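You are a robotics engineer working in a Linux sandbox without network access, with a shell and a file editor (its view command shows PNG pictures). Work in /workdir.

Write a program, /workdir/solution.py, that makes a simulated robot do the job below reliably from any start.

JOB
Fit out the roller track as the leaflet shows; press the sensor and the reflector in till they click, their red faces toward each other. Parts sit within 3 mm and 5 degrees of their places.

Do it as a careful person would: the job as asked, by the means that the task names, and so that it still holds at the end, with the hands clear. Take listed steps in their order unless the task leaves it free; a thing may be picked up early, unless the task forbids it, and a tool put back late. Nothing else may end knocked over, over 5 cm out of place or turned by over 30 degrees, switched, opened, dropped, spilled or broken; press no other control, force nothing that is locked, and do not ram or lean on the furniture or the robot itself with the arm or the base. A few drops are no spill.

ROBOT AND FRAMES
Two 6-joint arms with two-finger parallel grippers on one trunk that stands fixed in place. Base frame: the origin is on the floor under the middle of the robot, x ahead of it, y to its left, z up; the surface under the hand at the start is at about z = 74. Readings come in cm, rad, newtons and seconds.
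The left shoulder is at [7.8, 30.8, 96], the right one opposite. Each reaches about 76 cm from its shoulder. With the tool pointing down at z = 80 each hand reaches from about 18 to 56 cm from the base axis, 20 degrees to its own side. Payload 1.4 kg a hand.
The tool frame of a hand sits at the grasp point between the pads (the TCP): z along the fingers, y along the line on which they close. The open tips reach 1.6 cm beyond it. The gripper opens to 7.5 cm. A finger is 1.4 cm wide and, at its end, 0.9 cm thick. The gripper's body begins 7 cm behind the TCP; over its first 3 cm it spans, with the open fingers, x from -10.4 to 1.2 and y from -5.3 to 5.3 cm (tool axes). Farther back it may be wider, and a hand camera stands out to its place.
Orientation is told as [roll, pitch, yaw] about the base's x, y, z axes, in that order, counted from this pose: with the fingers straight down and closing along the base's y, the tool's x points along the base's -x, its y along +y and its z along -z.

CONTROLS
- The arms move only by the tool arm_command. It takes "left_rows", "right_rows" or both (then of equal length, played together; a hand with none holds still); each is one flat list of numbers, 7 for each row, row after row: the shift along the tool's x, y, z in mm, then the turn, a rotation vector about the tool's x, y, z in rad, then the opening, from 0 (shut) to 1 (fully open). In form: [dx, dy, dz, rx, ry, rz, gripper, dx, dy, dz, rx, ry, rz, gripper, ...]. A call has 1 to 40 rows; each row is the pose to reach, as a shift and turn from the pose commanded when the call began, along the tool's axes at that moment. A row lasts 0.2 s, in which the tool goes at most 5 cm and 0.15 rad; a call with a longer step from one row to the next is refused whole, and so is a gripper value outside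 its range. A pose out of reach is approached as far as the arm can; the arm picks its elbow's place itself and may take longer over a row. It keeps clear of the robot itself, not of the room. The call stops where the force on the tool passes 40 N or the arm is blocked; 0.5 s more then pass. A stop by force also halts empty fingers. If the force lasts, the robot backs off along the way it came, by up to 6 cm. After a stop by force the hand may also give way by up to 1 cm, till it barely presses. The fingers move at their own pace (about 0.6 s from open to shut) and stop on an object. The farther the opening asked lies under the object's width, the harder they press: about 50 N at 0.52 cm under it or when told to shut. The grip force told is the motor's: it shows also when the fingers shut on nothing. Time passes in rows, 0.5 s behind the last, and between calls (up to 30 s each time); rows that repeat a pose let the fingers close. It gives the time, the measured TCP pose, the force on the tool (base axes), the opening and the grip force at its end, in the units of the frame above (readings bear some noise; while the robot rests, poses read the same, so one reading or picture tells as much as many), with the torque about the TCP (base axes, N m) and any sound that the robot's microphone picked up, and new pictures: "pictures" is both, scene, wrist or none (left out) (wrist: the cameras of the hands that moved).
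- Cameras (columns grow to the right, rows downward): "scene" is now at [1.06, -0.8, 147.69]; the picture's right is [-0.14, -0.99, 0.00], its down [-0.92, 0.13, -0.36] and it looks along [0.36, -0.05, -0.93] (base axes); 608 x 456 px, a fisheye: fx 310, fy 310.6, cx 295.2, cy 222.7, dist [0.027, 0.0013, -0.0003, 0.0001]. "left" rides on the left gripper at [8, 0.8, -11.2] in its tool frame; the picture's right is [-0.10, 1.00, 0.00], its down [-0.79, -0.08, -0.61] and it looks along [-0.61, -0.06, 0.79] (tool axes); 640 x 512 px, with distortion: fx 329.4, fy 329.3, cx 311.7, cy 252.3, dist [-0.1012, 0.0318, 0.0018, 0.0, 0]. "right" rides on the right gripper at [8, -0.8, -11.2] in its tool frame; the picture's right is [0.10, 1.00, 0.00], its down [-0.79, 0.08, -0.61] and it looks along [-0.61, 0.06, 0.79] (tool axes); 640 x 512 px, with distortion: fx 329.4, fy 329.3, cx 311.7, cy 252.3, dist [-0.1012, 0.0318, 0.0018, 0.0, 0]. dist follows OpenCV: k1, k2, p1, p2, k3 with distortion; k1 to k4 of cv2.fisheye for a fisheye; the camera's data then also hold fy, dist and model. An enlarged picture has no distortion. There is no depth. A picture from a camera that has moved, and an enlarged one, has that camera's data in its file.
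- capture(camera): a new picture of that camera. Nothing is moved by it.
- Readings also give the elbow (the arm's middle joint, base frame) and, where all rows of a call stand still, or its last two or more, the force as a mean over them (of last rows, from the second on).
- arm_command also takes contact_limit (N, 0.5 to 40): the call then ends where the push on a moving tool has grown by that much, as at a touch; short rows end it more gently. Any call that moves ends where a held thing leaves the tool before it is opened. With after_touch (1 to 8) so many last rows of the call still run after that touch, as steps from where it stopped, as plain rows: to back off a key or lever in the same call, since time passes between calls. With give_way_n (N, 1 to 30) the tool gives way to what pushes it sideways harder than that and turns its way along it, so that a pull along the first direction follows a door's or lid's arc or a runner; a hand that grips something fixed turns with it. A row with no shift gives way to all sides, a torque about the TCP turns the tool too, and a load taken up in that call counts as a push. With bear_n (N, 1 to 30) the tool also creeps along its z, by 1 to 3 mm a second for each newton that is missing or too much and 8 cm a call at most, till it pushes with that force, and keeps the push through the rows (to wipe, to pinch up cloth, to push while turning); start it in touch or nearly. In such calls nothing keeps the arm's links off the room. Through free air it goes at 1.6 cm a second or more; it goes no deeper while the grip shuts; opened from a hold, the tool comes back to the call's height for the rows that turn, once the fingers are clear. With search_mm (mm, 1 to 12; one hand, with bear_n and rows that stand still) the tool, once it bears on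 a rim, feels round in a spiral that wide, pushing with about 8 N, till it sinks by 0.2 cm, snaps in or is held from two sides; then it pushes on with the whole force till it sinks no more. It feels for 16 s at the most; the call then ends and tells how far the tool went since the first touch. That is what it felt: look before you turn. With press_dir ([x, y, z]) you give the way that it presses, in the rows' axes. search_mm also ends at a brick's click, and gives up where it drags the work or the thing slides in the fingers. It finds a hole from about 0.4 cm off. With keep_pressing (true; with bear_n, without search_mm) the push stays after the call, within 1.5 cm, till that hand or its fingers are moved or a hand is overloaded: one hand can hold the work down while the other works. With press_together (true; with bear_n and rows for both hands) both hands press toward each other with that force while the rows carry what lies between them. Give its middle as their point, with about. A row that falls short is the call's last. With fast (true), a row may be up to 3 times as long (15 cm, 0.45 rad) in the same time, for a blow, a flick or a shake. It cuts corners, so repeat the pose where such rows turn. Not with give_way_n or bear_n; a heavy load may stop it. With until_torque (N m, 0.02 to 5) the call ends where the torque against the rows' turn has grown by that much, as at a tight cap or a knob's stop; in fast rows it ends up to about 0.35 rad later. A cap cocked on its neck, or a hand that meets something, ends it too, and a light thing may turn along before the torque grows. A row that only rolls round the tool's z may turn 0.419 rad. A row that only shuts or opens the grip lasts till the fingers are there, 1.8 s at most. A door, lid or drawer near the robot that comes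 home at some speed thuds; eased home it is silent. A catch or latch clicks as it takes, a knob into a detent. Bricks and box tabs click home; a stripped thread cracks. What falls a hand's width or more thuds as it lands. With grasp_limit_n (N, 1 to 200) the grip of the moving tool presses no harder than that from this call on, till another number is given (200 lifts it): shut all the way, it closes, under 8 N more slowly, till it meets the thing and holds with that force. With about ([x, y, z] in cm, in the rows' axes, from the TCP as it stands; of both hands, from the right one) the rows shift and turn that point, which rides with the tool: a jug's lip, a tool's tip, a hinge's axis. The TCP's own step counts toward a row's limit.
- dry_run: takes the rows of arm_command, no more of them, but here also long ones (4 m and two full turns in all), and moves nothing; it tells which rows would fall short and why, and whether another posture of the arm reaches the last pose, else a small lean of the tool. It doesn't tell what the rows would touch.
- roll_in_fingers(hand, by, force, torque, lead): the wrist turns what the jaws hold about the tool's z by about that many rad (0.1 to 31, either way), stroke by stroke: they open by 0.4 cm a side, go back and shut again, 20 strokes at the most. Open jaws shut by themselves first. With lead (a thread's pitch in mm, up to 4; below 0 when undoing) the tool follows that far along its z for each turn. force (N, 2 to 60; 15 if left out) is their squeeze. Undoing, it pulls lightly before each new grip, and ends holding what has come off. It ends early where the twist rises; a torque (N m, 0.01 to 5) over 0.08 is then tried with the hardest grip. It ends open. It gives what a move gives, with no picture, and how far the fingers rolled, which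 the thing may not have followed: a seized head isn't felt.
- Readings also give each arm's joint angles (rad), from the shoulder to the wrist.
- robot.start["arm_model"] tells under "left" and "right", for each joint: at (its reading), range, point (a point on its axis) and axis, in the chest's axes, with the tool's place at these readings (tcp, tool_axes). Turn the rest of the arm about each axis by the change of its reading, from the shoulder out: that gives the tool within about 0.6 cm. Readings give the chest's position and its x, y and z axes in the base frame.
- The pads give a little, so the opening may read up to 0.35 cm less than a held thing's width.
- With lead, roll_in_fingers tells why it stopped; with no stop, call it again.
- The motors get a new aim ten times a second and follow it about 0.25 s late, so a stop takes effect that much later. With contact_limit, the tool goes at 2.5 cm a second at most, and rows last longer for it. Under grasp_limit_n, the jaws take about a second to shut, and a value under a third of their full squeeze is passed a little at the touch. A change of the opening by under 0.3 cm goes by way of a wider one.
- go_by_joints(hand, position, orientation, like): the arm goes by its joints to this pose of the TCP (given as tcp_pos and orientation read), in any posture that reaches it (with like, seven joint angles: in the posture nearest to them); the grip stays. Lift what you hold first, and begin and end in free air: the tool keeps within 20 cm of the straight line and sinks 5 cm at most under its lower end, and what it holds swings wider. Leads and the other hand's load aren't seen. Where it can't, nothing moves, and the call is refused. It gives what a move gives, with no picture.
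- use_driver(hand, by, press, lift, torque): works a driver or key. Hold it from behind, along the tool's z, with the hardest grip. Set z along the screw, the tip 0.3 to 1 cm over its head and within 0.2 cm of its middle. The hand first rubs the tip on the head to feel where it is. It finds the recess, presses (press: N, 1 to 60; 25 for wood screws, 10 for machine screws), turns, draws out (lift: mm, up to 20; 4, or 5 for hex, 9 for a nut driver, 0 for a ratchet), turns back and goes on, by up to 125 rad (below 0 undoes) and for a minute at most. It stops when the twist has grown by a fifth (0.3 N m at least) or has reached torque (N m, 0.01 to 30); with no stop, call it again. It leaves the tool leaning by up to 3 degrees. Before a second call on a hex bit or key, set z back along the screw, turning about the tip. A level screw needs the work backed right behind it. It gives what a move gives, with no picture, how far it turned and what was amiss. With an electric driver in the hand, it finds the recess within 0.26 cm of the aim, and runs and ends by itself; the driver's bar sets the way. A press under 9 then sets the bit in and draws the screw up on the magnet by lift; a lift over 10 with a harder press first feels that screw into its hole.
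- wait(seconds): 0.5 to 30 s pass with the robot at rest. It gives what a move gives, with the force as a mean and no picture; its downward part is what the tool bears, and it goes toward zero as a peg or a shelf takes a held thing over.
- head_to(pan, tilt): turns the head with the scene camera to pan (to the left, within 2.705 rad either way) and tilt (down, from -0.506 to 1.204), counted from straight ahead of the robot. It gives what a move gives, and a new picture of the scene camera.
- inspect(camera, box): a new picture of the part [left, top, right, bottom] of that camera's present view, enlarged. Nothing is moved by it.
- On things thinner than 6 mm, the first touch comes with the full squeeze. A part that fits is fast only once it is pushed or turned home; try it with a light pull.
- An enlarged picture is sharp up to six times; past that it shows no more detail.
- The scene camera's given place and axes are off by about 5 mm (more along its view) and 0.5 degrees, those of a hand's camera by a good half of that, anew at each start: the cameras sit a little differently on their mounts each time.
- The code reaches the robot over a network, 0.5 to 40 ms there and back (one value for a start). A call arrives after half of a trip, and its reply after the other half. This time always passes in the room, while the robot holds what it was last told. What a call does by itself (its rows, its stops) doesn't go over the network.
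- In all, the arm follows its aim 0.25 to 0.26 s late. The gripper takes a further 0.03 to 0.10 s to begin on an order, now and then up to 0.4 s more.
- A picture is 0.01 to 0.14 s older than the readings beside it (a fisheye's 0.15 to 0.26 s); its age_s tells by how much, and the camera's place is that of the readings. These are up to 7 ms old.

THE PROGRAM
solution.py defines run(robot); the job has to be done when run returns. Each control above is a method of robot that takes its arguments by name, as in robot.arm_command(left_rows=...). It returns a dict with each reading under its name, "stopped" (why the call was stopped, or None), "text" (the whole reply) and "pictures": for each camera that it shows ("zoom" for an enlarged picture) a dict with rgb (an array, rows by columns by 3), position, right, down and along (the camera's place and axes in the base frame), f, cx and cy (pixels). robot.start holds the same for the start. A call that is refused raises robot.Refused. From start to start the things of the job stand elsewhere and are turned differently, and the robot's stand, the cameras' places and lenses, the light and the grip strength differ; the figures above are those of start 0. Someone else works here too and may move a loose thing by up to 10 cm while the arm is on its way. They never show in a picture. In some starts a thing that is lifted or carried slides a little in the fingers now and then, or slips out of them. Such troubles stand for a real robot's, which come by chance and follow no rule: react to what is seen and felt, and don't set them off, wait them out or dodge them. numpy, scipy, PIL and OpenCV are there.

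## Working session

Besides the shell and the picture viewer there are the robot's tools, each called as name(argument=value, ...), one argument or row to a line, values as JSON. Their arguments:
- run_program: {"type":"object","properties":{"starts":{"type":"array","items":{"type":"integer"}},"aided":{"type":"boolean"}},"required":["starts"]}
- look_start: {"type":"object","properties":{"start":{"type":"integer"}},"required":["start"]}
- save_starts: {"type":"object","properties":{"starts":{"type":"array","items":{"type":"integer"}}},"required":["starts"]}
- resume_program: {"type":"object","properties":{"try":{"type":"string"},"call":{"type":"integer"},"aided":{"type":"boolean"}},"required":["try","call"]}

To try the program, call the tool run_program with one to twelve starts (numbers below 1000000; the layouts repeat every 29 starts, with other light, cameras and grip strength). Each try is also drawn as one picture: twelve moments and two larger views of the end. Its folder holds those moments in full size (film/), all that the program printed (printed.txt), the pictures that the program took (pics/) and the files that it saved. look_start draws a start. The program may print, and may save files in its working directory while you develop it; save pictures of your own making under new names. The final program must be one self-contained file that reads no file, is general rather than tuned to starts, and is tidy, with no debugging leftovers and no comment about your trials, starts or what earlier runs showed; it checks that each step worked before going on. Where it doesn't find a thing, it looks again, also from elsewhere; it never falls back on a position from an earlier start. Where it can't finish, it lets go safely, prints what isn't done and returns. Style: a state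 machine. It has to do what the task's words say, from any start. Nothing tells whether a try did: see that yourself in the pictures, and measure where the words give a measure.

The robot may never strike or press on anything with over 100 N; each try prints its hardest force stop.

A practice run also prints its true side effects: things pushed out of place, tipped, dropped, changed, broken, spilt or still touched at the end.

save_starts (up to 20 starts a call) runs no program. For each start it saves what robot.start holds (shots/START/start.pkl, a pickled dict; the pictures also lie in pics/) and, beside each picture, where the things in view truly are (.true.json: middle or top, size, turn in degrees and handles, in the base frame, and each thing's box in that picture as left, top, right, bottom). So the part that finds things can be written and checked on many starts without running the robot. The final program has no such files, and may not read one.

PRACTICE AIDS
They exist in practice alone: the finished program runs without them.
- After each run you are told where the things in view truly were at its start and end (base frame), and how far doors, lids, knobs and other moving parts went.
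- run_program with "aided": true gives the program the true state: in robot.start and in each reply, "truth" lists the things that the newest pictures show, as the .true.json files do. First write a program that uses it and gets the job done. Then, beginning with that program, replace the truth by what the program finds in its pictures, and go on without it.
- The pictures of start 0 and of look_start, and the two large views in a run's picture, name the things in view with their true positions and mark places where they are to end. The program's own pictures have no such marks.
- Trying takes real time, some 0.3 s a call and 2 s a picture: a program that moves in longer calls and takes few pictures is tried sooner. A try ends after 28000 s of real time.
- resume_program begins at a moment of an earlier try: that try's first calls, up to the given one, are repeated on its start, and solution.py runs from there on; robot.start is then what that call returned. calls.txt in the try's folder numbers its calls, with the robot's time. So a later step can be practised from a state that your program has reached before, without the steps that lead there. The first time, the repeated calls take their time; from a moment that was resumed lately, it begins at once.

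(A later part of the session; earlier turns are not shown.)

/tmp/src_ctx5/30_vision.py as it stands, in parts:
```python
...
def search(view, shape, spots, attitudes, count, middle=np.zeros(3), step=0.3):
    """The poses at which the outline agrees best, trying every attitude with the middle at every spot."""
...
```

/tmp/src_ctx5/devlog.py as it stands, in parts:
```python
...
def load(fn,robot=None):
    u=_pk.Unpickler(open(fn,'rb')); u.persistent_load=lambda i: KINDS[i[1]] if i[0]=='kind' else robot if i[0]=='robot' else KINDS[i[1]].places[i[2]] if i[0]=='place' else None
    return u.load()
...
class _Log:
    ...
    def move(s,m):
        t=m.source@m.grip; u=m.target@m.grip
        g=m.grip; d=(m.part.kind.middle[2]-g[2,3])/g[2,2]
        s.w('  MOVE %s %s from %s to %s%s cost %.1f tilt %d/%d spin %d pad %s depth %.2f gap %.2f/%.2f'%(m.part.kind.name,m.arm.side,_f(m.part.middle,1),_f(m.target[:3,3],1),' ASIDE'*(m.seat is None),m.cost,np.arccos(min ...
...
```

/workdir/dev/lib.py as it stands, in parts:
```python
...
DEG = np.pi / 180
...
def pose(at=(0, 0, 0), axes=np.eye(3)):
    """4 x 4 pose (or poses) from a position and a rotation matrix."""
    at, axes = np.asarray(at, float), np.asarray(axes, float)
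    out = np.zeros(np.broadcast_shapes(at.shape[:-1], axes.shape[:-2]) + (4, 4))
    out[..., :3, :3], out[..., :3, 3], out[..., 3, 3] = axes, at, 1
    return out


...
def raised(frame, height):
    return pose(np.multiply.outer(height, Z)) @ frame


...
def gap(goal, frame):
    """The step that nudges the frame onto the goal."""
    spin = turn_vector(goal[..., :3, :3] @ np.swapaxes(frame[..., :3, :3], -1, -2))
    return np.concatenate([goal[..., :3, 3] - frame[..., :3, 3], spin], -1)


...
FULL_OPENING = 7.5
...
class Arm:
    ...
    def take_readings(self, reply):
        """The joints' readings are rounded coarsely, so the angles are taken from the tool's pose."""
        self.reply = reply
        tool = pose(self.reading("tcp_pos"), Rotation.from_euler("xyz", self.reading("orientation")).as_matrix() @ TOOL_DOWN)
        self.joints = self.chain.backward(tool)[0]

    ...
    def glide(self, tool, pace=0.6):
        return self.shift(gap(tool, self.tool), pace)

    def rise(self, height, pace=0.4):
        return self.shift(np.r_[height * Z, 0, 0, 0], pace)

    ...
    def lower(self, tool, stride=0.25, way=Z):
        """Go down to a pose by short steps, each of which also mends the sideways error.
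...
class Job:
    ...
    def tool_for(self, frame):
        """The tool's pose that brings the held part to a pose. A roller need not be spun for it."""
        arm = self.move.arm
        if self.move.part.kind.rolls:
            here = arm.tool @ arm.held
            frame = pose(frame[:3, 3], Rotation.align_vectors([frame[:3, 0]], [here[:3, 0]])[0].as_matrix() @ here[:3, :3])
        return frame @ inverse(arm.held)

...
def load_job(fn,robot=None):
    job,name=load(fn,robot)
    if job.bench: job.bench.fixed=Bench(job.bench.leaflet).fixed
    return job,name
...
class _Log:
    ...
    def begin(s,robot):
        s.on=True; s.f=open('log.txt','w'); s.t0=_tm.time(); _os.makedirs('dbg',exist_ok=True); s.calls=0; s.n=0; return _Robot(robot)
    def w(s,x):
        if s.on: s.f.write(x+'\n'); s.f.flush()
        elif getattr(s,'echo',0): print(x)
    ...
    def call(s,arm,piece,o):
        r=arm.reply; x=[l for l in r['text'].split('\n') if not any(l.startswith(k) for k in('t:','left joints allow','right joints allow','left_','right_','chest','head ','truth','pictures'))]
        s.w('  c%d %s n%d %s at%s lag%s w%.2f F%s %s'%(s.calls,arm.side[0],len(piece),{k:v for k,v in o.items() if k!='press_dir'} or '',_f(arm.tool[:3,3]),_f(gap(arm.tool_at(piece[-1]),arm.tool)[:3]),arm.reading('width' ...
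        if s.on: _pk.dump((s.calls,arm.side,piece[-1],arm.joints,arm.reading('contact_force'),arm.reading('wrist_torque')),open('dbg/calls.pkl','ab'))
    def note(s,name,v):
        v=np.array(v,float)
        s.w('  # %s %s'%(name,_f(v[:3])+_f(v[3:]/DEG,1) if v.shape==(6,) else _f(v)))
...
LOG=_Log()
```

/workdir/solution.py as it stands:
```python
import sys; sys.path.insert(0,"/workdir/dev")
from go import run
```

```bash
cd /workdir; p(){ echo "--- $1 $2"; sed -n $2p runs/$1/log.txt | grep -v "^  c\|locate\|^==" | cut -c1-135; }; p 021_start1 595,660; p 021_start1 905,965; p 021_start10 350,410;  p 021_start10 858,920; p 021_start8 640,700; p 021_start8 742,800
```

```text
--- 021_start1 595,660
  f136 held steel roller e0.80 p0.91 s0.85 at[-0.37 9.53 7.44][0.2 2.4 0.2] sd[0.059 0.013 0.021]
  # align [0.32 -0.23 -0.76][-0.0 -2.4 -0.2]
  f138 held steel roller e0.71 p0.86 s0.85 at[-0.06 9.20 6.63][0.3 -0.1 -0.2] sd[0.062 0.013 0.019]
  # align [0.06 0.10 -0.71][0.0 0.1 0.2]
  # at entry [0.08 -0.03 -0.09][0.1 -0.3 -0.1]
  # inserted [-0.09 -0.03 -0.53][-0.2 0.3 0.0]
  # inserted [-0.15 -0.02 -0.52][-0.5 0.6 -0.1]
  # inserted [-0.20 -0.04 -0.53][-0.6 0.8 -0.3]
  f140 held steel roller e0.74 p0.93 s0.31 at[0.37 9.23 5.18][1.0 -6.6 -0.3] sd[0.143 0.015 0.025]
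  # seen [-0.37 0.07 -0.71][-1.0 6.6 0.3]
  # SETBACK the steel roller did not go in
  f142 held steel roller e0.73 p0.97 s0.78 at[-0.46 9.38 6.92][0.6 -5.2 -0.5] sd[0.062 0.012 0.021]
  # align [0.58 -0.09 -0.13][0.0 5.2 0.6]
  f144 held steel roller e0.79 p0.96 s0.78 at[0.05 9.39 6.77][0.4 -0.1 0.1] sd[0.056 0.012 0.025]
  # align [-0.05 -0.09 -0.85][0.0 0.1 -0.1]
  # at entry [-0.00 -0.03 -0.08][0.0 0.0 -0.1]
  # inserted [-0.04 0.03 -0.09][-0.0 0.0 0.0]
  # inserted [-0.04 0.03 -0.09][-0.0 0.0 0.0]
  # inserted [-0.04 0.03 -0.09][-0.0 0.0 0.0]
--- 021_start1 905,965
  f203 held sensor e0.62 p0.89 s0.71 at[-7.12 -10.66 9.51][0.2 -1.2 -0.2] sd[0.059 0.023 0.071]
  # align [-0.23 -0.04 -1.36][-0.2 1.2 0.2]
  f205 held sensor e0.58 p0.90 s0.71 at[-7.21 -10.66 8.15][-0.3 -1.2 -0.1] sd[0.064 0.025 0.074]
  # align [-0.14 -0.06 -0.79][0.3 1.2 0.1]
  # at entry [-0.02 0.03 -0.03][-0.2 0.1 -0.0]
  # inserted [-0.02 -0.03 -0.89][-0.2 0.0 -0.0]
  # inserted [-0.08 0.00 -0.88][-0.6 0.3 -0.1]
  # inserted [-0.08 -0.13 -0.83][-0.7 0.2 -0.3]
  f207 held sensor e0.60 p0.90 s0.70 at[-7.38 -10.43 7.09][1.0 0.4 0.2] sd[0.064 0.025 0.079]
  # seen [-0.02 -0.27 -0.89][-1.0 -0.4 -0.2]
  # SETBACK the sensor did not go in
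  f209 held sensor e0.59 p0.90 s0.70 at[-7.59 -10.68 8.34][-0.4 1.2 0.2] sd[0.062 0.025 0.081]
  # align [0.14 -0.04 -0.19][0.4 -1.2 -0.2]
  f211 held sensor e0.59 p0.89 s0.70 at[-7.33 -10.61 8.29][0.2 -0.2 0.1] sd[0.062 0.026 0.075]
  # align [-0.06 -0.08 -0.94][-0.2 0.2 -0.1]
  # at entry [-0.09 -0.05 -0.03][-0.1 0.1 0.0]
  # inserted [-0.05 -0.02 -0.12][0.2 0.2 -0.1]
  # inserted [-0.05 -0.02 -0.12][0.2 0.2 -0.1]
  # inserted [-0.05 -0.02 -0.12][0.2 0.2 -0.1]
--- 021_start10 350,410
  f074 held steel roller e0.70 p0.91 s0.72 at[-0.05 1.38 8.22][0.0 1.7 -0.3] sd[0.058 0.014 0.056]
  # align [0.02 -0.08 -1.53][0.0 -1.7 0.3]
  f076 held steel roller e0.71 p0.90 s0.71 at[-0.03 1.36 6.66][0.1 0.2 0.2] sd[0.059 0.017 0.053]
  # align [0.03 -0.06 -0.74][-0.0 -0.2 -0.2]
  # at entry [-0.20 0.01 -0.00][0.1 0.1 -0.1]
  # inserted [-0.14 0.11 -1.18][0.2 0.5 0.2]
  # inserted [-0.12 0.14 -1.14][0.0 0.5 0.3]
  # inserted [-0.12 0.10 -0.66][-0.2 0.5 0.2]
  f078 held steel roller e0.68 p0.85 s0.42 at[0.17 1.20 5.33][0.2 -5.6 -0.6] sd[0.093 0.017 0.066]
  # seen [-0.17 0.10 -0.86][-0.2 5.6 0.6]
  # SETBACK the steel roller did not go in
  f080 held steel roller e0.74 p0.87 s0.71 at[-0.27 1.41 6.68][0.9 -4.2 -0.1] sd[0.057 0.016 0.052]
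  # align [0.35 -0.11 0.11][-0.0 4.2 0.2]
  f082 held steel roller e0.71 p0.90 s0.71 at[-0.11 1.33 6.78][1.0 0.3 -0.4] sd[0.054 0.016 0.057]
  # align [0.10 -0.04 -0.87][0.0 -0.3 0.4]
  # at entry [-0.02 0.01 -0.11][-0.0 -0.0 -0.1]
  # inserted [0.03 0.01 -0.29][0.1 -0.2 -0.0]
  # inserted [0.03 0.01 -0.29][0.1 -0.2 -0.0]
--- 021_start10 858,920
  f174 held reflector e0.70 p0.77 s0.86 at[7.34 -10.90 9.48][-0.1 -1.3 -0.6] sd[0.048 0.014 0.054]
  # align [0.12 0.20 -1.38][0.1 1.3 0.6]
  f176 held reflector e0.73 p0.75 s0.86 at[7.38 -10.64 7.86][-0.1 -0.3 0.2] sd[0.044 0.014 0.051]
  # align [0.03 -0.06 -0.56][0.1 0.3 -0.2]
  # at entry [0.01 -0.01 0.03][-0.1 -0.1 -0.0]
  # inserted [-0.03 -0.05 -0.99][-0.1 0.2 -0.0]
  # inserted [-0.10 -0.05 -0.94][-0.3 0.3 -0.1]
  # inserted [-0.15 -0.13 -0.94][-0.4 0.7 -0.2]
  f178 held reflector e0.71 p0.76 s0.86 at[7.57 -10.49 7.13][0.4 -0.7 0.1] sd[0.046 0.015 0.053]
  # seen [-0.17 -0.21 -0.93][-0.4 0.7 -0.1]
  # SETBACK the reflector did not go in
  f180 held reflector e0.75 p0.76 s0.86 at[7.32 -10.55 8.91][-0.1 0.3 0.2] sd[0.043 0.014 0.052]
  # align [0.06 -0.15 -0.81][0.1 -0.3 -0.2]
  f182 held reflector e0.74 p0.75 s0.86 at[7.37 -10.73 8.20][-0.1 -0.0 -0.1] sd[0.044 0.014 0.051]
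  # align [0.03 0.02 -0.90][0.1 0.0 0.1]
  # at entry [-0.00 0.00 -0.11][0.1 -0.1 -0.1]
  # inserted [0.01 -0.02 -0.06][0.0 0.1 -0.1]
  # inserted [0.01 -0.02 -0.06][0.0 0.1 -0.1]
  # inserted [0.01 -0.02 -0.06][0.0 0.1 -0.1]
--- 021_start8 640,700
  f140 held end stop e0.70 p0.80 s0.68 at[0.20 -14.42 10.55][-0.2 -0.9 -0.9] sd[0.024 0.014 0.030]
  # align [-0.17 0.11 -1.15][0.2 0.9 0.9]
  f142 held end stop e0.76 p0.84 s0.66 at[-0.02 -14.30 9.45][-0.4 -0.2 0.2] sd[0.025 0.014 0.034]
  # align [0.03 -0.01 -0.85][0.4 0.2 -0.2]
  # at entry [0.02 -0.06 -0.07][-0.1 0.1 -0.1]
  # inserted [0.16 0.03 -2.40][0.1 -0.2 -0.0]
  # inserted [0.14 0.03 -2.43][-0.1 0.2 -0.1]
  # inserted [0.08 -0.03 -2.44][-0.4 0.3 -0.0]
  f144 held end stop e0.68 p0.81 s0.68 at[-0.17 -14.24 8.23][0.5 -0.1 0.1] sd[0.026 0.012 0.034]
  # seen [0.17 -0.06 -2.48][-0.5 0.1 -0.1]
  # SETBACK the end stop did not go in
  f146 held end stop e0.74 p0.80 s0.66 at[-0.26 -14.27 9.57][0.3 -0.1 0.2] sd[0.024 0.014 0.033]
  # align [0.26 -0.02 -0.17][-0.3 0.1 -0.2]
  f148 held end stop e0.78 p0.82 s0.69 at[-0.02 -14.32 9.18][-0.2 0.6 -0.1] sd[0.024 0.013 0.027]
  # align [-0.00 0.02 -0.58][0.2 -0.6 0.1]
  # at entry [0.04 0.04 0.07][0.1 -0.1 0.1]
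--- 021_start8 742,800
  f158 held sensor e0.62 p0.90 s0.87 at[-7.28 -10.74 9.48][0.3 -1.9 -0.3] sd[0.048 0.028 0.071]
  # align [-0.03 0.05 -1.33][-0.3 1.9 0.3]
  f160 held sensor e0.67 p0.90 s0.87 at[-7.51 -10.65 8.00][-0.3 0.3 0.2] sd[0.050 0.025 0.074]
  # align [0.10 -0.06 -0.65][0.3 -0.3 -0.2]
  # at entry [-0.03 -0.06 -0.10][0.1 -0.0 -0.2]
  # inserted [0.08 0.02 -0.83][-0.0 -0.0 -0.0]
  # inserted [0.06 -0.02 -0.83][-0.2 -0.2 0.1]
  # inserted [0.01 0.03 -0.82][-0.4 -0.3 0.3]
  f162 held sensor e0.65 p0.90 s0.87 at[-7.53 -10.63 7.12][0.6 0.3 -0.1] sd[0.048 0.023 0.074]
  # seen [0.13 -0.07 -0.92][-0.6 -0.3 0.1]
  # SETBACK the sensor did not go in
  f164 held sensor e0.66 p0.90 s0.87 at[-7.65 -10.65 8.60][0.5 0.9 -0.1] sd[0.052 0.026 0.074]
  # align [0.21 -0.03 -0.45][-0.5 -0.9 0.1]
  f166 held sensor e0.67 p0.90 s0.87 at[-7.31 -10.74 8.06][-0.3 -0.3 -0.2] sd[0.048 0.024 0.073]
  # align [-0.07 0.03 -0.71][0.3 0.3 0.2]
  # at entry [-0.00 -0.01 0.09][-0.0 0.1 0.0]
  # inserted [-0.11 0.03 0.02][0.0 0.2 -0.1]
  # inserted [-0.11 0.03 0.02][0.0 0.2 -0.1]
  # inserted [-0.11 0.03 0.02][0.0 0.2 -0.1]
```

```bash
cd /workdir; for f in runs/02[01]*/log.txt; do awk '/MOVE/{k=$2 "_" $3} /at entry/{e=$0; sub(/.*entry /,"",e); sub(/\]\[.*/,"]",e); n=0} /# inserted/{z=$5; sub(/\].*/,"",z); s[n++]=z; if(n==3 && s[0]<-0.3) print k, e, s[0], s[1], s[2]}' $f; done | awk '{print}' | head -50; grep -h "at grip" runs/02[01]*/log.txt | sed 's/.*grip \[//; s/\].*//' | awk '{n++; for(i=1;i<=3;i++){m[i]+=$i; s[i]+=$i*$i} if($3>0.1)o++} END{print n, m[1]/n,m[2]/n,m[3]/n, sqrt(s[1]/n),sqrt(s[2]/n),sqrt(s[3]/n), o}';  grep -h "at entry" runs/02[01]*/log.txt | sed 's/.*entry \[//; s/\].*//' | awk '{n++; for(i=1;i<=3;i++){m[i]+=$i; s[i]+=$i*$i}} END{print n, m[1]/n,m[2]/n,m[3]/n, sqrt(s[1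]/n),sqrt(s[2]/n),sqrt(s[3]/n)}'; cat src/devlog.py | sed -n 1,66p; cat dev/go.py; sed -n '/^def fit_either/,/^def /p;/^def fit_widely/,/^def /p' src/30_vision.py
```

```text
brake_roller [-0.03 -0.03 0.00] -0.10 -0.10 -0.10
brake_roller [0.06 -0.04 -0.04] -0.06 -0.06 -0.06
steel_roller [0.08 -0.06 0.61] -0.13 -0.13 -0.13
steel_roller [0.06 0.02 0.08] -0.09 -0.09 -0.09
steel_roller [0.02 -0.06 -0.10] -0.16 -0.16 -0.16
steel_roller [-0.08 -0.02 0.02] -0.11 -0.11 -0.11
steel_roller [0.03 0.08 -0.08] -0.18 -0.18 -0.18
side_guide [0.00 0.04 -0.12] -0.11 -0.11 -0.11
side_guide [0.05 0.05 0.15] -0.07 -0.07 -0.07
sensor_right [-0.01 -0.01 -0.05] -0.08 -0.08 -0.08
reflector_right [0.05 -0.01 -0.10] -0.04 -0.04 -0.04
brake_roller [0.10 0.12 0.23] -0.09 -0.09 -0.09
brake_roller [0.08 0.03 -0.10] -0.13 -0.13 -0.13
steel_roller [0.01 0.14 0.08] -0.11 -0.11 -0.11
steel_roller [-0.01 -0.01 -0.11] -0.12 -0.12 -0.12
steel_roller [0.03 0.01 -0.01] -0.14 -0.14 -0.14
steel_roller [0.08 -0.04 -0.06] -0.15 -0.15 -0.15
steel_roller [0.00 0.00 -0.08] -0.07 -0.07 -0.07
brake_roller [-0.09 -0.13 -0.10] -0.11 -0.11 -0.11
brake_roller [-0.04 -0.07 0.06] -0.03 -0.03 -0.03
steel_roller [0.00 0.08 -0.12] -0.12 -0.12 -0.12
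steel_roller [0.08 -0.01 0.03] -0.10 -0.10 -0.10
steel_roller [0.01 -0.04 -0.09] -0.11 -0.11 -0.11
steel_roller [-0.00 -0.03 -0.08] -0.09 -0.09 -0.09
side_guide [0.10 0.01 -0.09] -0.12 -0.12 -0.12
end_stop [0.04 -0.05 0.01] -0.18 -0.18 -0.18
sensor_right [-0.09 -0.05 -0.03] -0.12 -0.12 -0.12
brake_roller [-0.07 0.06 -0.11] -0.04 -0.04 -0.04
steel_roller [0.02 0.04 -0.08] -0.12 -0.12 -0.12
steel_roller [-0.06 0.07 -0.12] -0.11 -0.11 -0.11
steel_roller [-0.02 0.01 -0.11] -0.29 -0.29 -0.29
steel_roller [0.15 0.10 -0.02] -0.07 -0.07 -0.07
side_guide [-0.07 -0.05 -0.01] -0.05 -0.05 -0.05
side_guide [0.03 -0.01 -0.06] -0.03 -0.03 -0.03
end_stop [0.09 0.01 0.01] -0.14 -0.14 -0.14
sensor_right [-0.05 -0.01 -0.06] -0.03 -0.03 -0.03
reflector_right [-0.00 0.00 -0.11] -0.06 -0.06 -0.06
brake_roller [0.05 -0.09 -0.09] -0.11 -0.11 -0.11
brake_roller [0.01 -0.06 -0.06] -0.12 -0.12 -0.12
steel_roller [0.05 -0.06 -0.09] -0.11 -0.11 -0.11
steel_roller [-0.03 0.07 -0.06] -0.10 -0.10 -0.10
steel_roller [0.03 -0.01 0.03] -0.09 -0.09 -0.09
steel_roller [0.03 -0.01 0.01] -0.11 -0.11 -0.11
steel_roller [-0.01 -0.00 0.04] -0.12 -0.12 -0.12
side_guide [0.07 -0.04 -0.11] -0.11 -0.11 -0.11
side_guide [0.05 0.02 -0.11] -0.03 -0.03 -0.03
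reflector_right [0.04 0.05 -0.08] -0.14 -0.14 -0.14
brake_roller [0.06 -0.04 0.06] -0.02 -0.02 -0.02
brake_roller [0.01 0.03 0.15] -0.05 -0.05 -0.05
steel_roller [-0.11 -0.05 -0.08] -0.18 -0.18 -0.18
82 0.0207317 -0.00182927 -0.0171951 0.0751746 0.0456525 0.0805545 7
98 0.00622449 -0.00887755 -0.0216327 0.0624091 0.0515376 0.104119
import pickle as _pk, time as _tm, os as _os, io as _io
class _Robot:
    def __init__(s,r): s._r=r; s.start=r.start; s.Refused=r.Refused
    def __getattr__(s,n):
        f=getattr(s._r,n)
        def g(**k):
            out=f(**k); LOG.calls+=1; LOG.t=out.get('t',LOG.t)
            if out.get('truth'): LOG.truth=out['truth']
            if n=='capture': LOG.pic=list(out['pictures'].values())[0]
            return out
        return g
def _pid(o):
    if isinstance(o,Kind): return ('kind',KINDS.index(o))
    if isinstance(o,_Robot): return ('robot',)
    if isinstance(o,Relief): return ('none',)
    if isinstance(o,np.ndarray):
        if o.shape==(4,4):
            for i,k in enumerate(KINDS):
                for j,g in enumerate(k.places):
                    if g is o: return ('place',i,j)
        if o.size>100000 and o.dtype!=np.uint8: return ('none',)
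def dump(obj,fn):
    p=_pk.Pickler(open(fn,'wb')); p.persistent_id=_pid; p.dump(obj)
def load(fn,robot=None):
    u=_pk.Unpickler(open(fn,'rb')); u.persistent_load=lambda i: KINDS[i[1]] if i[0]=='kind' else robot if i[0]=='robot' else KINDS[i[1]].places[i[2]] if i[0]=='place' else None
    return u.load()
def load_job(fn,robot=None):
    job,name=load(fn,robot)
    if job.bench: job.bench.fixed=Bench(job.bench.leaflet).fixed
    return job,name
def _f(v,n=2): return '['+' '.join('%.*f'%(n,x) for x in np.ravel(v))+']'
class _Log:
    skip=(); on=False; calls=0; t=0; truth=None; n=0; pic=None; job=None
    def begin(s,robot):
        s.on=True; s.f=open('log.txt','w'); s.t0=_tm.time(); _os.makedirs('dbg',exist_ok=True); s.calls=0; s.n=0; return _Robot(robot)
    def w(s,x):
        if s.on: s.f.write(x+'\n'); s.f.flush()
        elif getattr(s,'echo',0): print(x)
    def state(s,job,st):
        s.job=job; s.w('== %s call %d t %.0f real %.0f'%(st.__name__,s.calls,s.t,_tm.time()-s.t0))
        dump((job,st.__name__),'dbg/s%04d_%s.pkl'%(s.calls,st.__name__))
    def call(s,arm,piece,o):
        r=arm.reply; x=[l for l in r['text'].split('\n') if not any(l.startswith(k) for k in('t:','left joints allow','right joints allow','left_','right_','chest','head ','truth','pictures'))]
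        s.w('  c%d %s n%d %s at%s lag%s w%.2f F%s %s'%(s.calls,arm.side[0],len(piece),{k:v for k,v in o.items() if k!='press_dir'} or '',_f(arm.tool[:3,3]),_f(gap(arm.tool_at(piece[-1]),arm.tool)[:3]),arm.reading('width'),_f(arm.reading('contact_force'),0),' / '.join(x)[:300]))
        if s.on: _pk.dump((s.calls,arm.side,piece[-1],arm.joints,arm.reading('contact_force'),arm.reading('wrist_torque')),open('dbg/calls.pkl','ab'))
    def note(s,name,v):
        v=np.array(v,float)
        s.w('  # %s %s'%(name,_f(v[:3])+_f(v[3:]/DEG,1) if v.shape==(6,) else _f(v)))
    def text(s,*a):
        if a[-1]!='moves': s.w('  # '+' '.join(map(str,a)))
    def move(s,m):
        t=m.source@m.grip; u=m.target@m.grip
        g=m.grip; d=(m.part.kind.middle[2]-g[2,3])/g[2,2]
        s.w('  MOVE %s %s from %s to %s%s cost %.1f tilt %d/%d spin %d pad %s depth %.2f gap %.2f/%.2f'%(m.part.kind.name,m.arm.side,_f(m.part.middle,1),_f(m.target[:3,3],1),' ASIDE'*(m.seat is None),m.cost,np.arccos(min(1,-t[2,2]))/DEG,np.arccos(min(1,-u[2,2]))/DEG,np.arcsin(m.source[2,1])/DEG,_f((g[:3,3]+d*g[:3,2])[:2],1),d,m.gap,m.release_gap))
    def fit(s,name,v,sh,f):
        s.n+=1; s.w('  f%03d %s e%.2f p%.2f s%.2f at%s%s sd%s'%(s.n,name,f.edges,f.paint,f.share,_f(f.pose[:3,3]),_f(turn_vector(f.pose[:3,:3])/DEG,1),_f(np.sqrt(np.diag(f.covariance))[:3],3)))
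        if s.on:
            i=sh.edges_seen(local(f.pose,v.eye)); P=place(f.pose,sh.points[i]); P=P[v.shows(P)]
            _pk.dump(dict(name=name,jpg=cv2.imencode('.png',v.rgb)[1] if v.rgb.shape[1]<800 else cv2.imencode('.jpg',v.rgb)[1],uv=v.project(P)[0],camera=v.camera,f=v.f,centre=v.centre,tint=v.tint,pose=f.pose,
                near=cv2.imencode('.png',np.clip(v.nearness*1000,0,65535).astype(np.uint16))[1],truth=s.truth),open('dbg/f%03d.pkl'%s.n,'wb'))
    def parts(s,name,v,parts):
        s.n+=1; s.w('  f%03d %s '%(s.n,name)+'; '.join('%s %s m%.2f'%(p.kind.name[:3],_f(p.middle,1),p.merit) for p in parts if p.seat is None))
        if s.on:
            uv=[np.zeros((0,2))]+[v.project(place(p.pose,p.kind.shape.points[p.kind.shape.edges_seen(local(p.pose,v.eye))]))[0] for p in parts]
            _pk.dump(dict(name=name,jpg=cv2.imencode('.jpg',v.rgb,[1,97])[1],uv=np.vstack(uv),camera=v.camera,f=v.f,centre=v.centre,tint=v.tint,pose=None,near=cv2.imencode('.png',np.clip(v.nearness*1000,0,65535).astype(np.uint16))[1],truth=s.truth),open('dbg/f%03d.pkl'%s.n,'wb'))
LOG=_Log()
import lib,traceback,json,os,glob
def run(robot):
    cfg=json.load(open('/workdir/dev/cfg.json')); L=lib.LOG; L.skip=[lib.KINDS[i] for i in cfg.get('skip',[])]
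    robot=L.begin(robot); lib.cv2.setNumThreads(1); L.w("env "+str({k:v for k,v in os.environ.items() if "THREAD" in k}))
    try:
        if cfg.get('resume'):
            fn=glob.glob('/workdir/runs/%s*/dbg/s%04d_%s*.pkl'%tuple(cfg['resume']))[0]; job,name=lib.load_job(fn,robot); L.calls=cfg['resume'][1]
            job.work(getattr(job,name))
        else: lib.run(robot)
    except Exception: L.w(traceback.format_exc()); print(traceback.format_exc()[-600:])
def fit_widely(view, shape, expected, covariance, tries=2400, count=6):
    """Fit a shape whose pose may be too far off for its edges to be matched at once.

    Random poses are scored on a blurred picture; the best are narrowed down on sharper ones.
    """
    steps = np.random.default_rng(0).multivariate_normal(np.zeros(6), 1.3 * covariance, tries)
    marks = shape.points[::len(shape.points) // 60 + 1]
    marks = marks[view.shows(place(expected, marks), slack=np.inf)]
    if not len(marks):
        return Fit(expected, covariance)
    moved = view.project(place(nudged(expected, steps[:60]), marks))[0] - view.project(place(expected, marks))[0]
    blur, starts = np.clip(np.median(np.linalg.norm(moved, axis=-1)) / 3.5, 2.0, 8.0), [expected]
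    while blur > 1:
        frames = np.vstack([nudged(start, piece) for start, piece in zip(starts, np.array_split(steps, len(starts)))])
        frames[tries // 2] = expected
        scores = outline_scores(view, view.grain(blur), shape, frames)
        starts = best_apart(shape, frames, scores, 20 if 0.55 * blur > 1 else count, 0.1 * blur)
        blur, steps = 0.55 * blur, 0.45 * steps
    fits = [fit(view, shape, start, covariance, (3, 2, 2), expected) for start in starts]
    best = max(fits, key=lambda found: found.merit)
    fits = [best] + [fit(view, shape, start, covariance, expected=expected) for start in (expected, best.pose)]
    return max(fits, key=lambda found: found.merit)


def fit_either(view, shape, beliefs, tries=2400):
def fit_either(view, shape, beliefs, tries=2400):
    """Fit by each belief (a pose and its covariance). A later one has to fit clearly better to win."""
    fits = [fit_widely(view, shape, expected, covariance, tries) for expected, covariance in beliefs]
    return max(enumerate(fits), key=lambda entry: entry[1].merit * 0.9 ** entry[0])[1]


def search(view, shape, spots, attitudes, count, middle=np.zeros(3), step=0.3):
```

```bash
cd /workdir; for f in runs/02[01]*/log.txt; do awk '/MOVE/{k=$2 "_" $3} /at entry/{e=$0; sub(/.*entry /,"",e); sub(/\]\[.*/,"]",e); n=0} /# inserted/{z=$5; sub(/\].*/,"",z); s[n++]=z+0; if(n==3 && s[0]<-0.3) print k, e, s[0], s[1], s[2]}' $f; done | uniq -c | head -40; sed -n '/^def fit(/,/^def /p' src/30_vision.py; cat > dev/held_stat.py <<'E'
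from tk import *
import re
for run in sorted(glob.glob('/workdir/runs/02[01]*')):
    L=open(run+'/log.txt').read().split('\n'); fs=sorted(glob.glob(run+'/dbg/s*.pkl'))
    for i,f in enumerate(fs):
        if f.endswith('_carry.pkl'):
            nx=next((g for g in fs[i:] if re.search('insert|set_down',g)),None)
            if not nx: continue
            a=load(f)[0]; b=load(nx)[0]; h0=a.move.arm.held; h1=b.move.arm.held
            d=gap(h1,h0); 
            tip=np.array([0,0,-1.0,1]) if a.move.part.kind.clicks else np.array([0,0,0,1.])
            print(run[-10:],f[-15:-10],a.move.part.kind.name[:8].ljust(8),'w%.1f'%a.move.width,'d',np.round((h1@tip-h0@tip)[:3],2),'r',np.round(d[3:]/DEG,1))
E
cd dev; python held_stat.py | sort -k3,4 -s | cut -c1-110
```

```text
      1 side_guide [0.01 -0.11 -0.08] -1.21 -1.16 0.02
      1 end_stop [-0.02 0.03 -0.04] -1.98 -1.97 -1.95
      1 end_stop [-0.05 -0.09 -0.09] -1.98 -1.97 -1.95
      1 end_stop [-0.06 0.04 0.06] -1.66 -1.63 -1.6
      1 end_stop [-0.04 -0.03 -0.02] -1.43 -1.4 -1.35
      1 steel_roller [-0.05 0.08 0.01] -0.43 -0.33 -0.03
      1 steel_roller [0.08 -0.03 -0.09] -0.53 -0.52 -0.53
      1 sensor_right [-0.02 0.03 -0.03] -0.89 -0.88 -0.83
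      1 reflector_right [0.02 -0.00 -0.08] -0.98 -0.96 -0.97
      1 reflector_right [-0.04 -0.05 -0.02] -1 -1 -0.98
      1 reflector_right [0.04 -0.01 0.04] -0.96 -0.95 -0.91
      1 reflector_right [0.01 -0.08 0.05] -1.06 -0.98 -0.96
      1 reflector_right [-0.00 -0.01 -0.10] -1.02 -0.98 -0.96
      1 reflector_right [-0.02 0.04 -0.10] -0.97 -0.99 -0.97
      1 reflector_right [-0.02 0.04 0.08] -0.97 -0.99 -0.94
      1 reflector_right [0.03 -0.02 -0.04] -0.97 -0.94 -0.96
      1 reflector_right [-0.12 -0.07 0.06] -0.99 -0.98 -0.93
      1 reflector_right [-0.08 0.05 0.12] -0.94 -0.93 -0.9
      1 reflector_right [0.07 -0.09 -0.12] -0.98 -0.98 -0.93
      1 reflector_right [-0.04 -0.02 -0.05] -0.98 -0.96 -0.95
      1 reflector_right [0.03 -0.06 0.10] -0.89 -0.91 -0.89
      1 steel_roller [-0.20 0.01 -0.00] -1.18 -1.14 -0.66
      1 steel_roller [0.01 -0.04 -0.06] -1.24 -0.14 -0.14
      1 reflector_right [0.01 -0.01 0.03] -0.99 -0.94 -0.94
      1 sensor_left [0.01 0.05 -0.10] -0.93 -0.1 -0.1
      1 end_stop [0.02 -0.06 -0.07] -2.4 -2.43 -2.44
      1 sensor_right [-0.03 -0.06 -0.10] -0.83 -0.83 -0.82
def fit(view, shape, start, covariance, reaches=(6, 4, 3, 2, 2), expected=None):
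    """Draw a shape's edges onto those of the picture, with a prior about `expected`."""
    frame, prior = start, np.linalg.inv(covariance)
    expected = start if expected is None else expected
    firmness, eye, seen = prior, np.full(3, np.inf), None
    for reach in reaches:
        if np.linalg.norm(local(frame, view.eye) - eye) > 0.4:
            eye = local(frame, view.eye)
            seen = shape.edges_seen(eye)
        index = seen[view.shows(place(frame, shape.points[seen]))]
        if len(index) < 8:
            return Fit(start, covariance)
        pixels, normals = view.edge_normals(place(frame, shape.points[index]), shape.directions[index] @ frame[:3, :3].T)
        offsets, contrast = view.edges_near(pixels, normals, reach)
        targets = pixels + offsets[:, None] * normals
        weights = shape.weights[index] * contrast**2 / (contrast**2 + 25)
        for _ in range(3):
            points = place(frame, shape.points[index])
            pixels, depth = view.project(points)
            misses = ((targets - pixels) * normals).sum(1)
            pull = np.c_[normals * view.f, -((pixels - view.centre) * normals).sum(1)] @ view.camera[:3, :3].T / depth[:, None]
            jacobian = np.c_[pull, np.cross(points - frame[:3, 3], pull)]
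            robust = weights / (1 + (misses / (0.25 * reach)) ** 2) / (0.6 * reach) ** 2
            firmness = jacobian.T @ (robust[:, None] * jacobian) + prior
            frame = nudged(frame, np.linalg.solve(firmness, jacobian.T @ (robust * misses) + prior @ gap(expected, frame)))
    counted = shape.weights[index] * view.novelty(pixels, normals)
    matched = counted * contrast**2 / (contrast**2 + 12) * np.exp(-0.5 * (misses / 0.9) ** 2)
    return Fit(frame, np.linalg.inv(firmness), all_round(pixels, normals, matched, counted),
               paint_match(view, shape, frame), shape.weights[index].sum() / shape.weights[seen].sum())


def all_round(pixels, normals, matched, counted):
020_start4 s0044 brake ro w2.2 d [ 0.21 -0.02 -0.03] r [ 0.1  0.4 -0.3]
020_start4 s0083 brake ro w2.2 d [-0.07  0.05  0.  ] r [-0.1  0.3  0.1]
020_start6 s0045 brake ro w2.2 d [-0.03  0.04  0.05] r [-0.4 -0.  -0.3]
020_start6 s0102 brake ro w2.2 d [ 0.08  0.01 -0.2 ] r [-0.   1.3  0. ]
021_start1 s0128 brake ro w2.2 d [ 0.06  0.   -0.06] r [-0.   0.1 -0.2]
021_start1 s0167 brake ro w2.2 d [-0.04 -0.   -0.01] r [0.1 0.4 0.1]
21_start10 s0044 brake ro w2.2 d [ 0.03 -0.   -0.06] r [ 0.   0.4 -0.2]
21_start10 s0091 brake ro w2.2 d [ 0.18 -0.02 -0.02] r [0.2 0.  0. ]
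021_start5 s0146 brake ro w2.2 d [ 0.05 -0.   -0.1 ] r [0.  0.5 0. ]
021_start5 s0183 brake ro w2.2 d [ 0.09 -0.   -0.13] r [0.1 1.  0.4]
021_start8 s0045 brake ro w2.2 d [-0.18  0.    0.03] r [-0.1  0.4 -0.2]
021_start8 s0084 brake ro w2.2 d [ 0.01 -0.01  0.09] r [ 0.   0.8 -0.1]
020_start4 s0514 end stop w0.8 d [-0.07  0.05  0.03] r [-0.1 -0.2  0.5]
020_start4 s0555 end stop w0.8 d [-0.58 -0.06 -0.11] r [-3.3 -8.1  0.9]
020_start4 s0660 end stop w0.8 d [ 0.03 -0.04 -0.09] r [0.2 1.6 0.6]
021_start1 s0520 end stop w0.8 d [ 0.03 -0.02 -0.37] r [-0.  -1.3  0.3]
21_start10 s0448 end stop w0.8 d [-0.03 -0.01 -0.2 ] r [ 0.2 -1.4  0.1]
021_start5 s0500 end stop w0.8 d [-0.03 -0.01 -0.03] r [0.2 0.7 0.3]
021_start8 s0400 end stop w0.8 d [-0.1   0.02  0.02] r [ 0.5 -1.   0.2]
021_start1 s0079 reflecto w1.1 d [-0.06  0.04  0.03] r [ 0.1 -0.4  0.1]
021_start1 s0688 reflecto w1.1 d [ 0.36 -0.09  0.02] r [-0.1  4.  -0.5]
020_start4 s0764 reflecto w3.0 d [ 0.34 -0.    0.04] r [0.3 5.5 0.5]
021_start1 s0623 reflecto w3.0 d [ 0.04  0.02 -0.07] r [-0.4  0.8  0.1]
021_start1 s0659 reflecto w3.0 d [-0.53 -0.05  0.57] r [0.4 0.9 0.1]
21_start10 s0546 reflecto w3.0 d [ 0.05  0.   -0.03] r [-0.  -1.1  0.2]
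021_start5 s0582 reflecto w3.0 d [ 0.06 -0.   -0.19] r [ 0.  -0.9  0.2]
020_start4 s0707 sensor   w1.9 d [ 0.01  0.08 -0.  ] r [-0.4  2.7  0.3]
021_start1 s0565 sensor   w1.9 d [-0.08  0.    0.15] r [ 0.4 -1.6  0.1]
21_start10 s0508 sensor   w1.9 d [ 0.08 -0.02  0.05] r [0.8 1.5 0.9]
021_start5 s0112 sensor   w1.9 d [-0.1  -0.07  0.19] r [ 1.1  0.8 -0.7]
021_start5 s0547 sensor   w1.9 d [-0.14 -0.   -0.02] r [-0.  -1.6 -0.1]
021_start8 s0464 sensor   w1.9 d [0.05 0.   0.05] r [ 0.1 -1.1 -0. ]
020_start4 s0384 side gui w1.6 d [ 0.18 -0.06  0.24] r [-0.1  2.3 -0.3]
020_start4 s0427 side gui w1.6 d [-0.07  0.08 -0.06] r [-0.8  0.6  0.2]
020_start4 s0476 side gui w1.6 d [ 0.21 -0.03  0.37] r [-0.2  4.9  0.4]
021_start1 s0440 side gui w1.6 d [ 0.08 -0.05 -0.15] r [0.1 0.6 0.2]
021_start1 s0482 side gui w1.6 d [ 0.02  0.01 -0.03] r [ 0.1 -0.1 -0.2]
21_start10 s0369 side gui w1.6 d [-0.06 -0.01  0.05] r [-0.2 -0.   0.1]
21_start10 s0408 side gui w1.6 d [0.   0.01 0.02] r [ 0.1 -0.2 -0.2]
021_start5 s0424 side gui w1.6 d [0.03 0.04 0.14] r [-0.4  2.  -0.3]
021_start5 s0461 side gui w1.6 d [ 0.03 -0.02 -0.01] r [-0.1  0.4  0.2]
021_start8 s0322 side gui w1.6 d [-0.01 -0.03 -0.06] r [0.2 0.1 0.4]
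021_start8 s0361 side gui w1.6 d [-0.04  0.    0.02] r [ 0.1  0.2 -0. ]
020_start4 s0121 steel ro w2.2 d [ 0.01 -0.04 -0.11] r [ 0.2 -0.8  0.1]
020_start4 s0163 steel ro w2.2 d [-0.05 -0.03  0.  ] r [0.2 0.4 0.1]
020_start4 s0205 steel ro w2.2 d [ 0.01 -0.32 -0.21] r [ 1.6  1.2 -0.2]
020_start4 s0247 steel ro w2.2 d [ 0.04  0.06 -0.01] r [-0.2 -0.2  0.2]
020_start4 s0288 steel ro w2.2 d [ 0.09 -0.02 -0.07] r [-0.1  0.1 -0.5]
020_start4 s0324 steel ro w2.2 d [ 0.13 -0.04 -0.12] r [ 0.2  0.8 -0. ]
020_start6 s0142 steel ro w2.2 d [ 0.12  0.08 -0.09] r [-0.3  0.2 -0. ]
020_start6 s0180 steel ro w2.2 d [ 0.05  0.02 -0.07] r [-0.   0.7  0.1]
020_start6 s0220 steel ro w2.2 d [ 0.06  0.12 -0.13] r [-0.6  0.4  0.3]
020_start6 s0259 steel ro w2.2 d [ 0.12 -0.01 -0.16] r [0.1 1.1 0.1]
020_start6 s0298 steel ro w2.2 d [ 0.09  0.01 -0.11] r [-0.   0.4  0. ]
021_start1 s0042 steel ro w2.2 d [ 0.12  0.02 -0.12] r [-0.2  0.3 -0.7]
021_start1 s0221 steel ro w2.2 d [ 0.08 -0.   -0.16] r [ 0.   0.2 -0.1]
021_start1 s0260 steel ro w2.2 d [ 0.12 -0.   -0.13] r [ 0.   0.3 -0. ]
021_start1 s0298 steel ro w2.2 d [ 0.06 -0.   -0.2 ] r [ 0.   0.8 -0.1]
021_start1 s0339 steel ro w2.2 d [0.4  0.   0.75] r [-0.   1.4 -0.1]
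021_start1 s0379 steel ro w2.2 d [0.33 0.01 0.15] r [-0.2  1.9 -0.1]
21_start10 s0148 steel ro w2.2 d [ 0.05 -0.01 -0.17] r [ 0.1 -0.1 -0.1]
21_start10 s0191 steel ro w2.2 d [ 0.17 -0.   -0.19] r [0.  1.2 0. ]
21_start10 s0233 steel ro w2.2 d [ 0.07 -0.   -0.23] r [0.  1.4 0.2]
21_start10 s0291 steel ro w2.2 d [ 0.1  -0.01 -0.16] r [ 0.1  0.6 -0.2]
21_start10 s0328 steel ro w2.2 d [-0.1  -0.01 -0.07] r [0.1 0.7 0.2]
021_start5 s0044 steel ro w2.2 d [-0.03 -0.01 -0.  ] r [ 0.1 -0.5  0.2]
021_start5 s0078 steel ro w2.2 d [ 0.22 -0.   -0.15] r [-0.1  0.3 -0.2]
021_start5 s0222 steel ro w2.2 d [ 0.05  0.   -0.07] r [ 0.   0.2 -0. ]
021_start5 s0263 steel ro w2.2 d [ 0.03 -0.01 -0.17] r [0.  0.4 0.2]
021_start5 s0304 steel ro w2.2 d [-0.03 -0.   -0.09] r [0.1 0.5 0.1]
021_start5 s0343 steel ro w2.2 d [ 0.03 -0.01 -0.07] r [0.  0.6 0.4]
021_start5 s0383 steel ro w2.2 d [ 0.01  0.   -0.02] r [0.1 0.2 0.1]
021_start8 s0124 steel ro w2.2 d [ 0.15  0.01 -0.03] r [-0.  -3.   0.1]
021_start8 s0163 steel ro w2.2 d [ 0.   -0.01 -0.01] r [ 0.  -0.3 -0.1]
021_start8 s0202 steel ro w2.2 d [ 0.06  0.   -0.06] r [0.1 0.1 0.2]
021_start8 s0240 steel ro w2.2 d [ 0.21 -0.   -0.17] r [0.  0.7 0.1]
021_start8 s0283 steel ro w2.2 d [ 0.13 -0.01 -0.15] r [0.1 0.6 0.2]
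```

```bash
cd /workdir; cat build.py | head -40; cat > dev/exp.py <<'E'
import lib,traceback,json,os,glob,numpy as np
from lib import *
def search(job,arm,mm,n):
    down=arm.tool[:3,:3].T@-Z
    r=job.robot.arm_command(**{arm.side+'_rows':[0,0,0,0,0,0,0]*2},bear_n=n,search_mm=mm,press_dir=down.tolist())
    arm.take_readings(r); LOG.call(arm,[arm.aim],{}); return r
def e1(job,cfg):
    arm,move=job.move.arm,job.move; tool=job.tool_for(move.target)
    tool=pose(np.array(cfg['off']+[0.]))@tool
    if any(cfg['off']): arm.glide(raised(tool,2.0),.3); arm.lower(raised(tool,1.1),.2)
    arm.lower(tool,.3); LOG.note('ins',gap(tool,arm.tool))
    t=LOG.t; r=search(job,arm,cfg['mm'],cfg['n']); LOG.note('searched',gap(job.tool_for(move.target),arm.tool)); print(r['text'][-500:], LOG.t-t)
    arm.opening=FULL_OPENING/2
    arm.opening=0
    for k in range(8): arm.rise(0.3,0.3)
def run(robot):
    cfg=json.load(open('/workdir/dev/cfg.json')); L=lib.LOG
    robot=L.begin(robot); lib.cv2.setNumThreads(1)
    try:
        fn=glob.glob('/workdir/runs/%s/dbg/s%04d_%s*.pkl'%tuple(cfg['resume']))[0]; job,name=lib.load_job(fn,robot); L.calls=cfg['resume'][1]
        globals()[cfg['exp']](job,cfg)
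    except Exception: L.w(traceback.format_exc()); print(traceback.format_exc()[-600:])
    print(open('log.txt').read()[-2500:])
E
echo '{"resume":["021_start1",703,"insert"],"exp":"e1","off":[0,0],"mm":6,"n":10}' > dev/cfg.json; python build.py exp; cat solution.py; sed -n 700,706p runs/021_start1/calls.txt | cut -c1-150
```

```text
import glob,sys,re
final=len(sys.argv)>1 and sys.argv[1]=='final'
txt=''.join(open(f).read() for f in sorted(glob.glob('/workdir/src/[0-9]*.py')))
if final:
    txt=''.join(l for l in txt.splitlines(True) if not l.rstrip().endswith('# DEV')).rstrip()+'\n'
    open('/workdir/solution.py','w').write(txt)
else:
    open('/workdir/dev/lib.py','w').write(txt+'\n'+open('/workdir/src/devlog.py').read())
    if len(sys.argv)>1: open('/workdir/solution.py','w').write('import sys; sys.path.insert(0,"/workdir/dev")\nfrom %s import run\n'%sys.argv[1])
import sys; sys.path.insert(0,"/workdir/dev")
from exp import run
700 1407.9 s arm_command
701 1409.7 s arm_command
702 1411.4 s arm_command
703 1413.1 s arm_command
704 1414.8 s arm_command
705 1416.7 s arm_command
706 1418.4 s arm_command
```

resume_program(
  try="021_start1",
  call=703,
)

```text
start 1: the program ran to its end; ended at 1441 s after 12 calls; force stops 0; side effects: rt reflector is still touched; picture: runs/022_start1/film.png
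truly, at the start (base frame, cm): steel roller middle [45.3, 7.3, 75.9], turned -160.0 degrees; steel roller middle [60.6, 34.5, 75.5], turned -110.0 degrees; brake roller middle [40.1, 55.9, 75.1], turned 97.0 degrees; steel roller middle [47.1, 34.2, 75.7], turned -28.0 degrees; steel roller middle [69.6, 45.1, 75.1], turned 122.0 degrees; brake roller middle [32.2, 12.3, 75.1], turned -7.0 degrees; steel roller middle [55.0, 42.1, 75.7], turned 89.0 degrees; side guide middle [45.8, -16.5, 74.9], turned 0.0 degrees; side guide middle [51.4, -21.6, 74.9], turned 0.0 degrees; end stop middle [54.7, -29.8, 77.6], turned -90.0 degrees; light sensor middle [50.6, -12.1, 76.1], turned -94.0 degrees; reflector middle [43.7, -6.1, 77.2], turned 30.0 degrees; blanking block middle [28.5, -55.0, 75.7], turned -90.0 degrees; solenoid valve middle [18.5, -55.0, 76.3], turned -90.0 degrees; solenoid valve middle [38.5, -59.0, 76.3], turned -90.0 degrees; solenoid valve middle [28.5, -63.0, 76.3], turned -90.0 degrees
truly, at the end (base frame, cm): steel roller middle [44.7, -2.0, 78.5], turned -90.0 degrees; steel roller middle [44.6, 22.0, 78.5], turned -90.0 degrees; brake roller middle [44.6, 2.0, 78.5], turned 90.0 degrees; steel roller middle [44.8, 6.0, 78.5], turned -90.0 degrees; steel roller middle [44.8, 18.0, 78.5], turned 90.0 degrees; brake roller middle [44.8, 14.0, 78.5], turned 90.0 degrees; steel roller middle [44.7, 10.0, 78.5], turned 90.0 degrees; side guide middle [49.9, 10.0, 80.4], turned -90.0 degrees; side guide middle [42.1, 10.4, 80.4], turned 90.0 degrees; end stop middle [44.8, -5.6, 79.8], turned -90.0 degrees; light sensor middle [37.0, -2.0, 81.5], turned -90.0 degrees; reflector middle [51.9, -1.6, 82.6], turned -90.0 degrees; leaflet middle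 [68.6, 7.5, 87.3], turned -93.0 degrees; pallet box middle [40.5, 65.6, 75.8], turned -90.0 degrees
10.2]
right_mean force: [-1.22, -1.75, 9.76]
right_wrist_torque: [0.16, 0.01, 0.04]
right_width: 0.98
right_grip_force: 54.2
right_joint angles: [0.424, 0.862, 0.0, 1.215, 0.674, 0.962, -0.99]
right_elbow: [26.19, -20.62, 113.06]
right joints allow a turn about the tool's z of: [3.142, -1.047]
the right tool went since the first touch: [-0.17, 0.01, -0.14]
chest position: [-0.0, 0.0, 95.98]
chest axes: [[1.0, 0.0, 0.0003], [0.0, 1.0, 0.0001], [-0.0003, -0.0001, 1.0]]
head pan, tilt: [0.0, 1.002] 17.09999999999991
  c704 r n6  at[7.28 -11.07 10.59] lag[0.09 -0.04 -0.38] w0.98 F[-0 -0 1] 
  c705 r n6  at[7.29 -11.06 10.57] lag[0.10 -0.06 -0.66] w0.98 F[2 1 2] 
  c706 r n6  at[7.30 -11.06 10.54] lag[0.11 -0.08 -0.93] w0.98 F[2 1 4] 
  # ins [0.02 -0.03 -1.02][-0.2 0.2 -0.1]
  c707 r n1  at[6.99 -10.92 10.21] lag[0.42 -0.22 -0.59] w0.98 F[-3 -2 10] the right tool went since the first touch: [-0.17, 0.01, -0.14]
  # searched [0.33 -0.17 -0.68][-6.4 3.7 -0.6]
  c708 r n2  at[6.99 -10.88 10.25] lag[0.42 -0.26 -0.33] w0.98 F[-2 -3 9] 
  c709 r n2  at[6.99 -10.88 10.26] lag[0.42 -0.26 -0.04] w0.98 F[-3 -2 9] 
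  c710 r n2  at[6.98 -10.88 10.28] lag[0.43 -0.26 0.24] w0.98 F[-3 -2 8] 
  c711 r n2  at[6.99 -10.90 10.30] lag[0.42 -0.24 0.52] w0.98 F[-2 -1 7] 
  c712 r n2  at[6.99 -10.91 10.34] lag[0.42 -0.23 0.77] w0.98 F[-4 -2 4] 
  c713 r n2  at[6.97 -10.96 10.35] lag[0.44 -0.18 1.06] w0.98 F[-4 -1 4] 
  c714 r n2  at[6.98 -11.00 10.38] lag[0.43 -0.14 1.33] w0.98 F[-2 -1 4] 
  c715 r n2  at[6.93 -10.99 10.42] lag[0.49 -0.15 1.59] w0.98 F[5 2 4]
```

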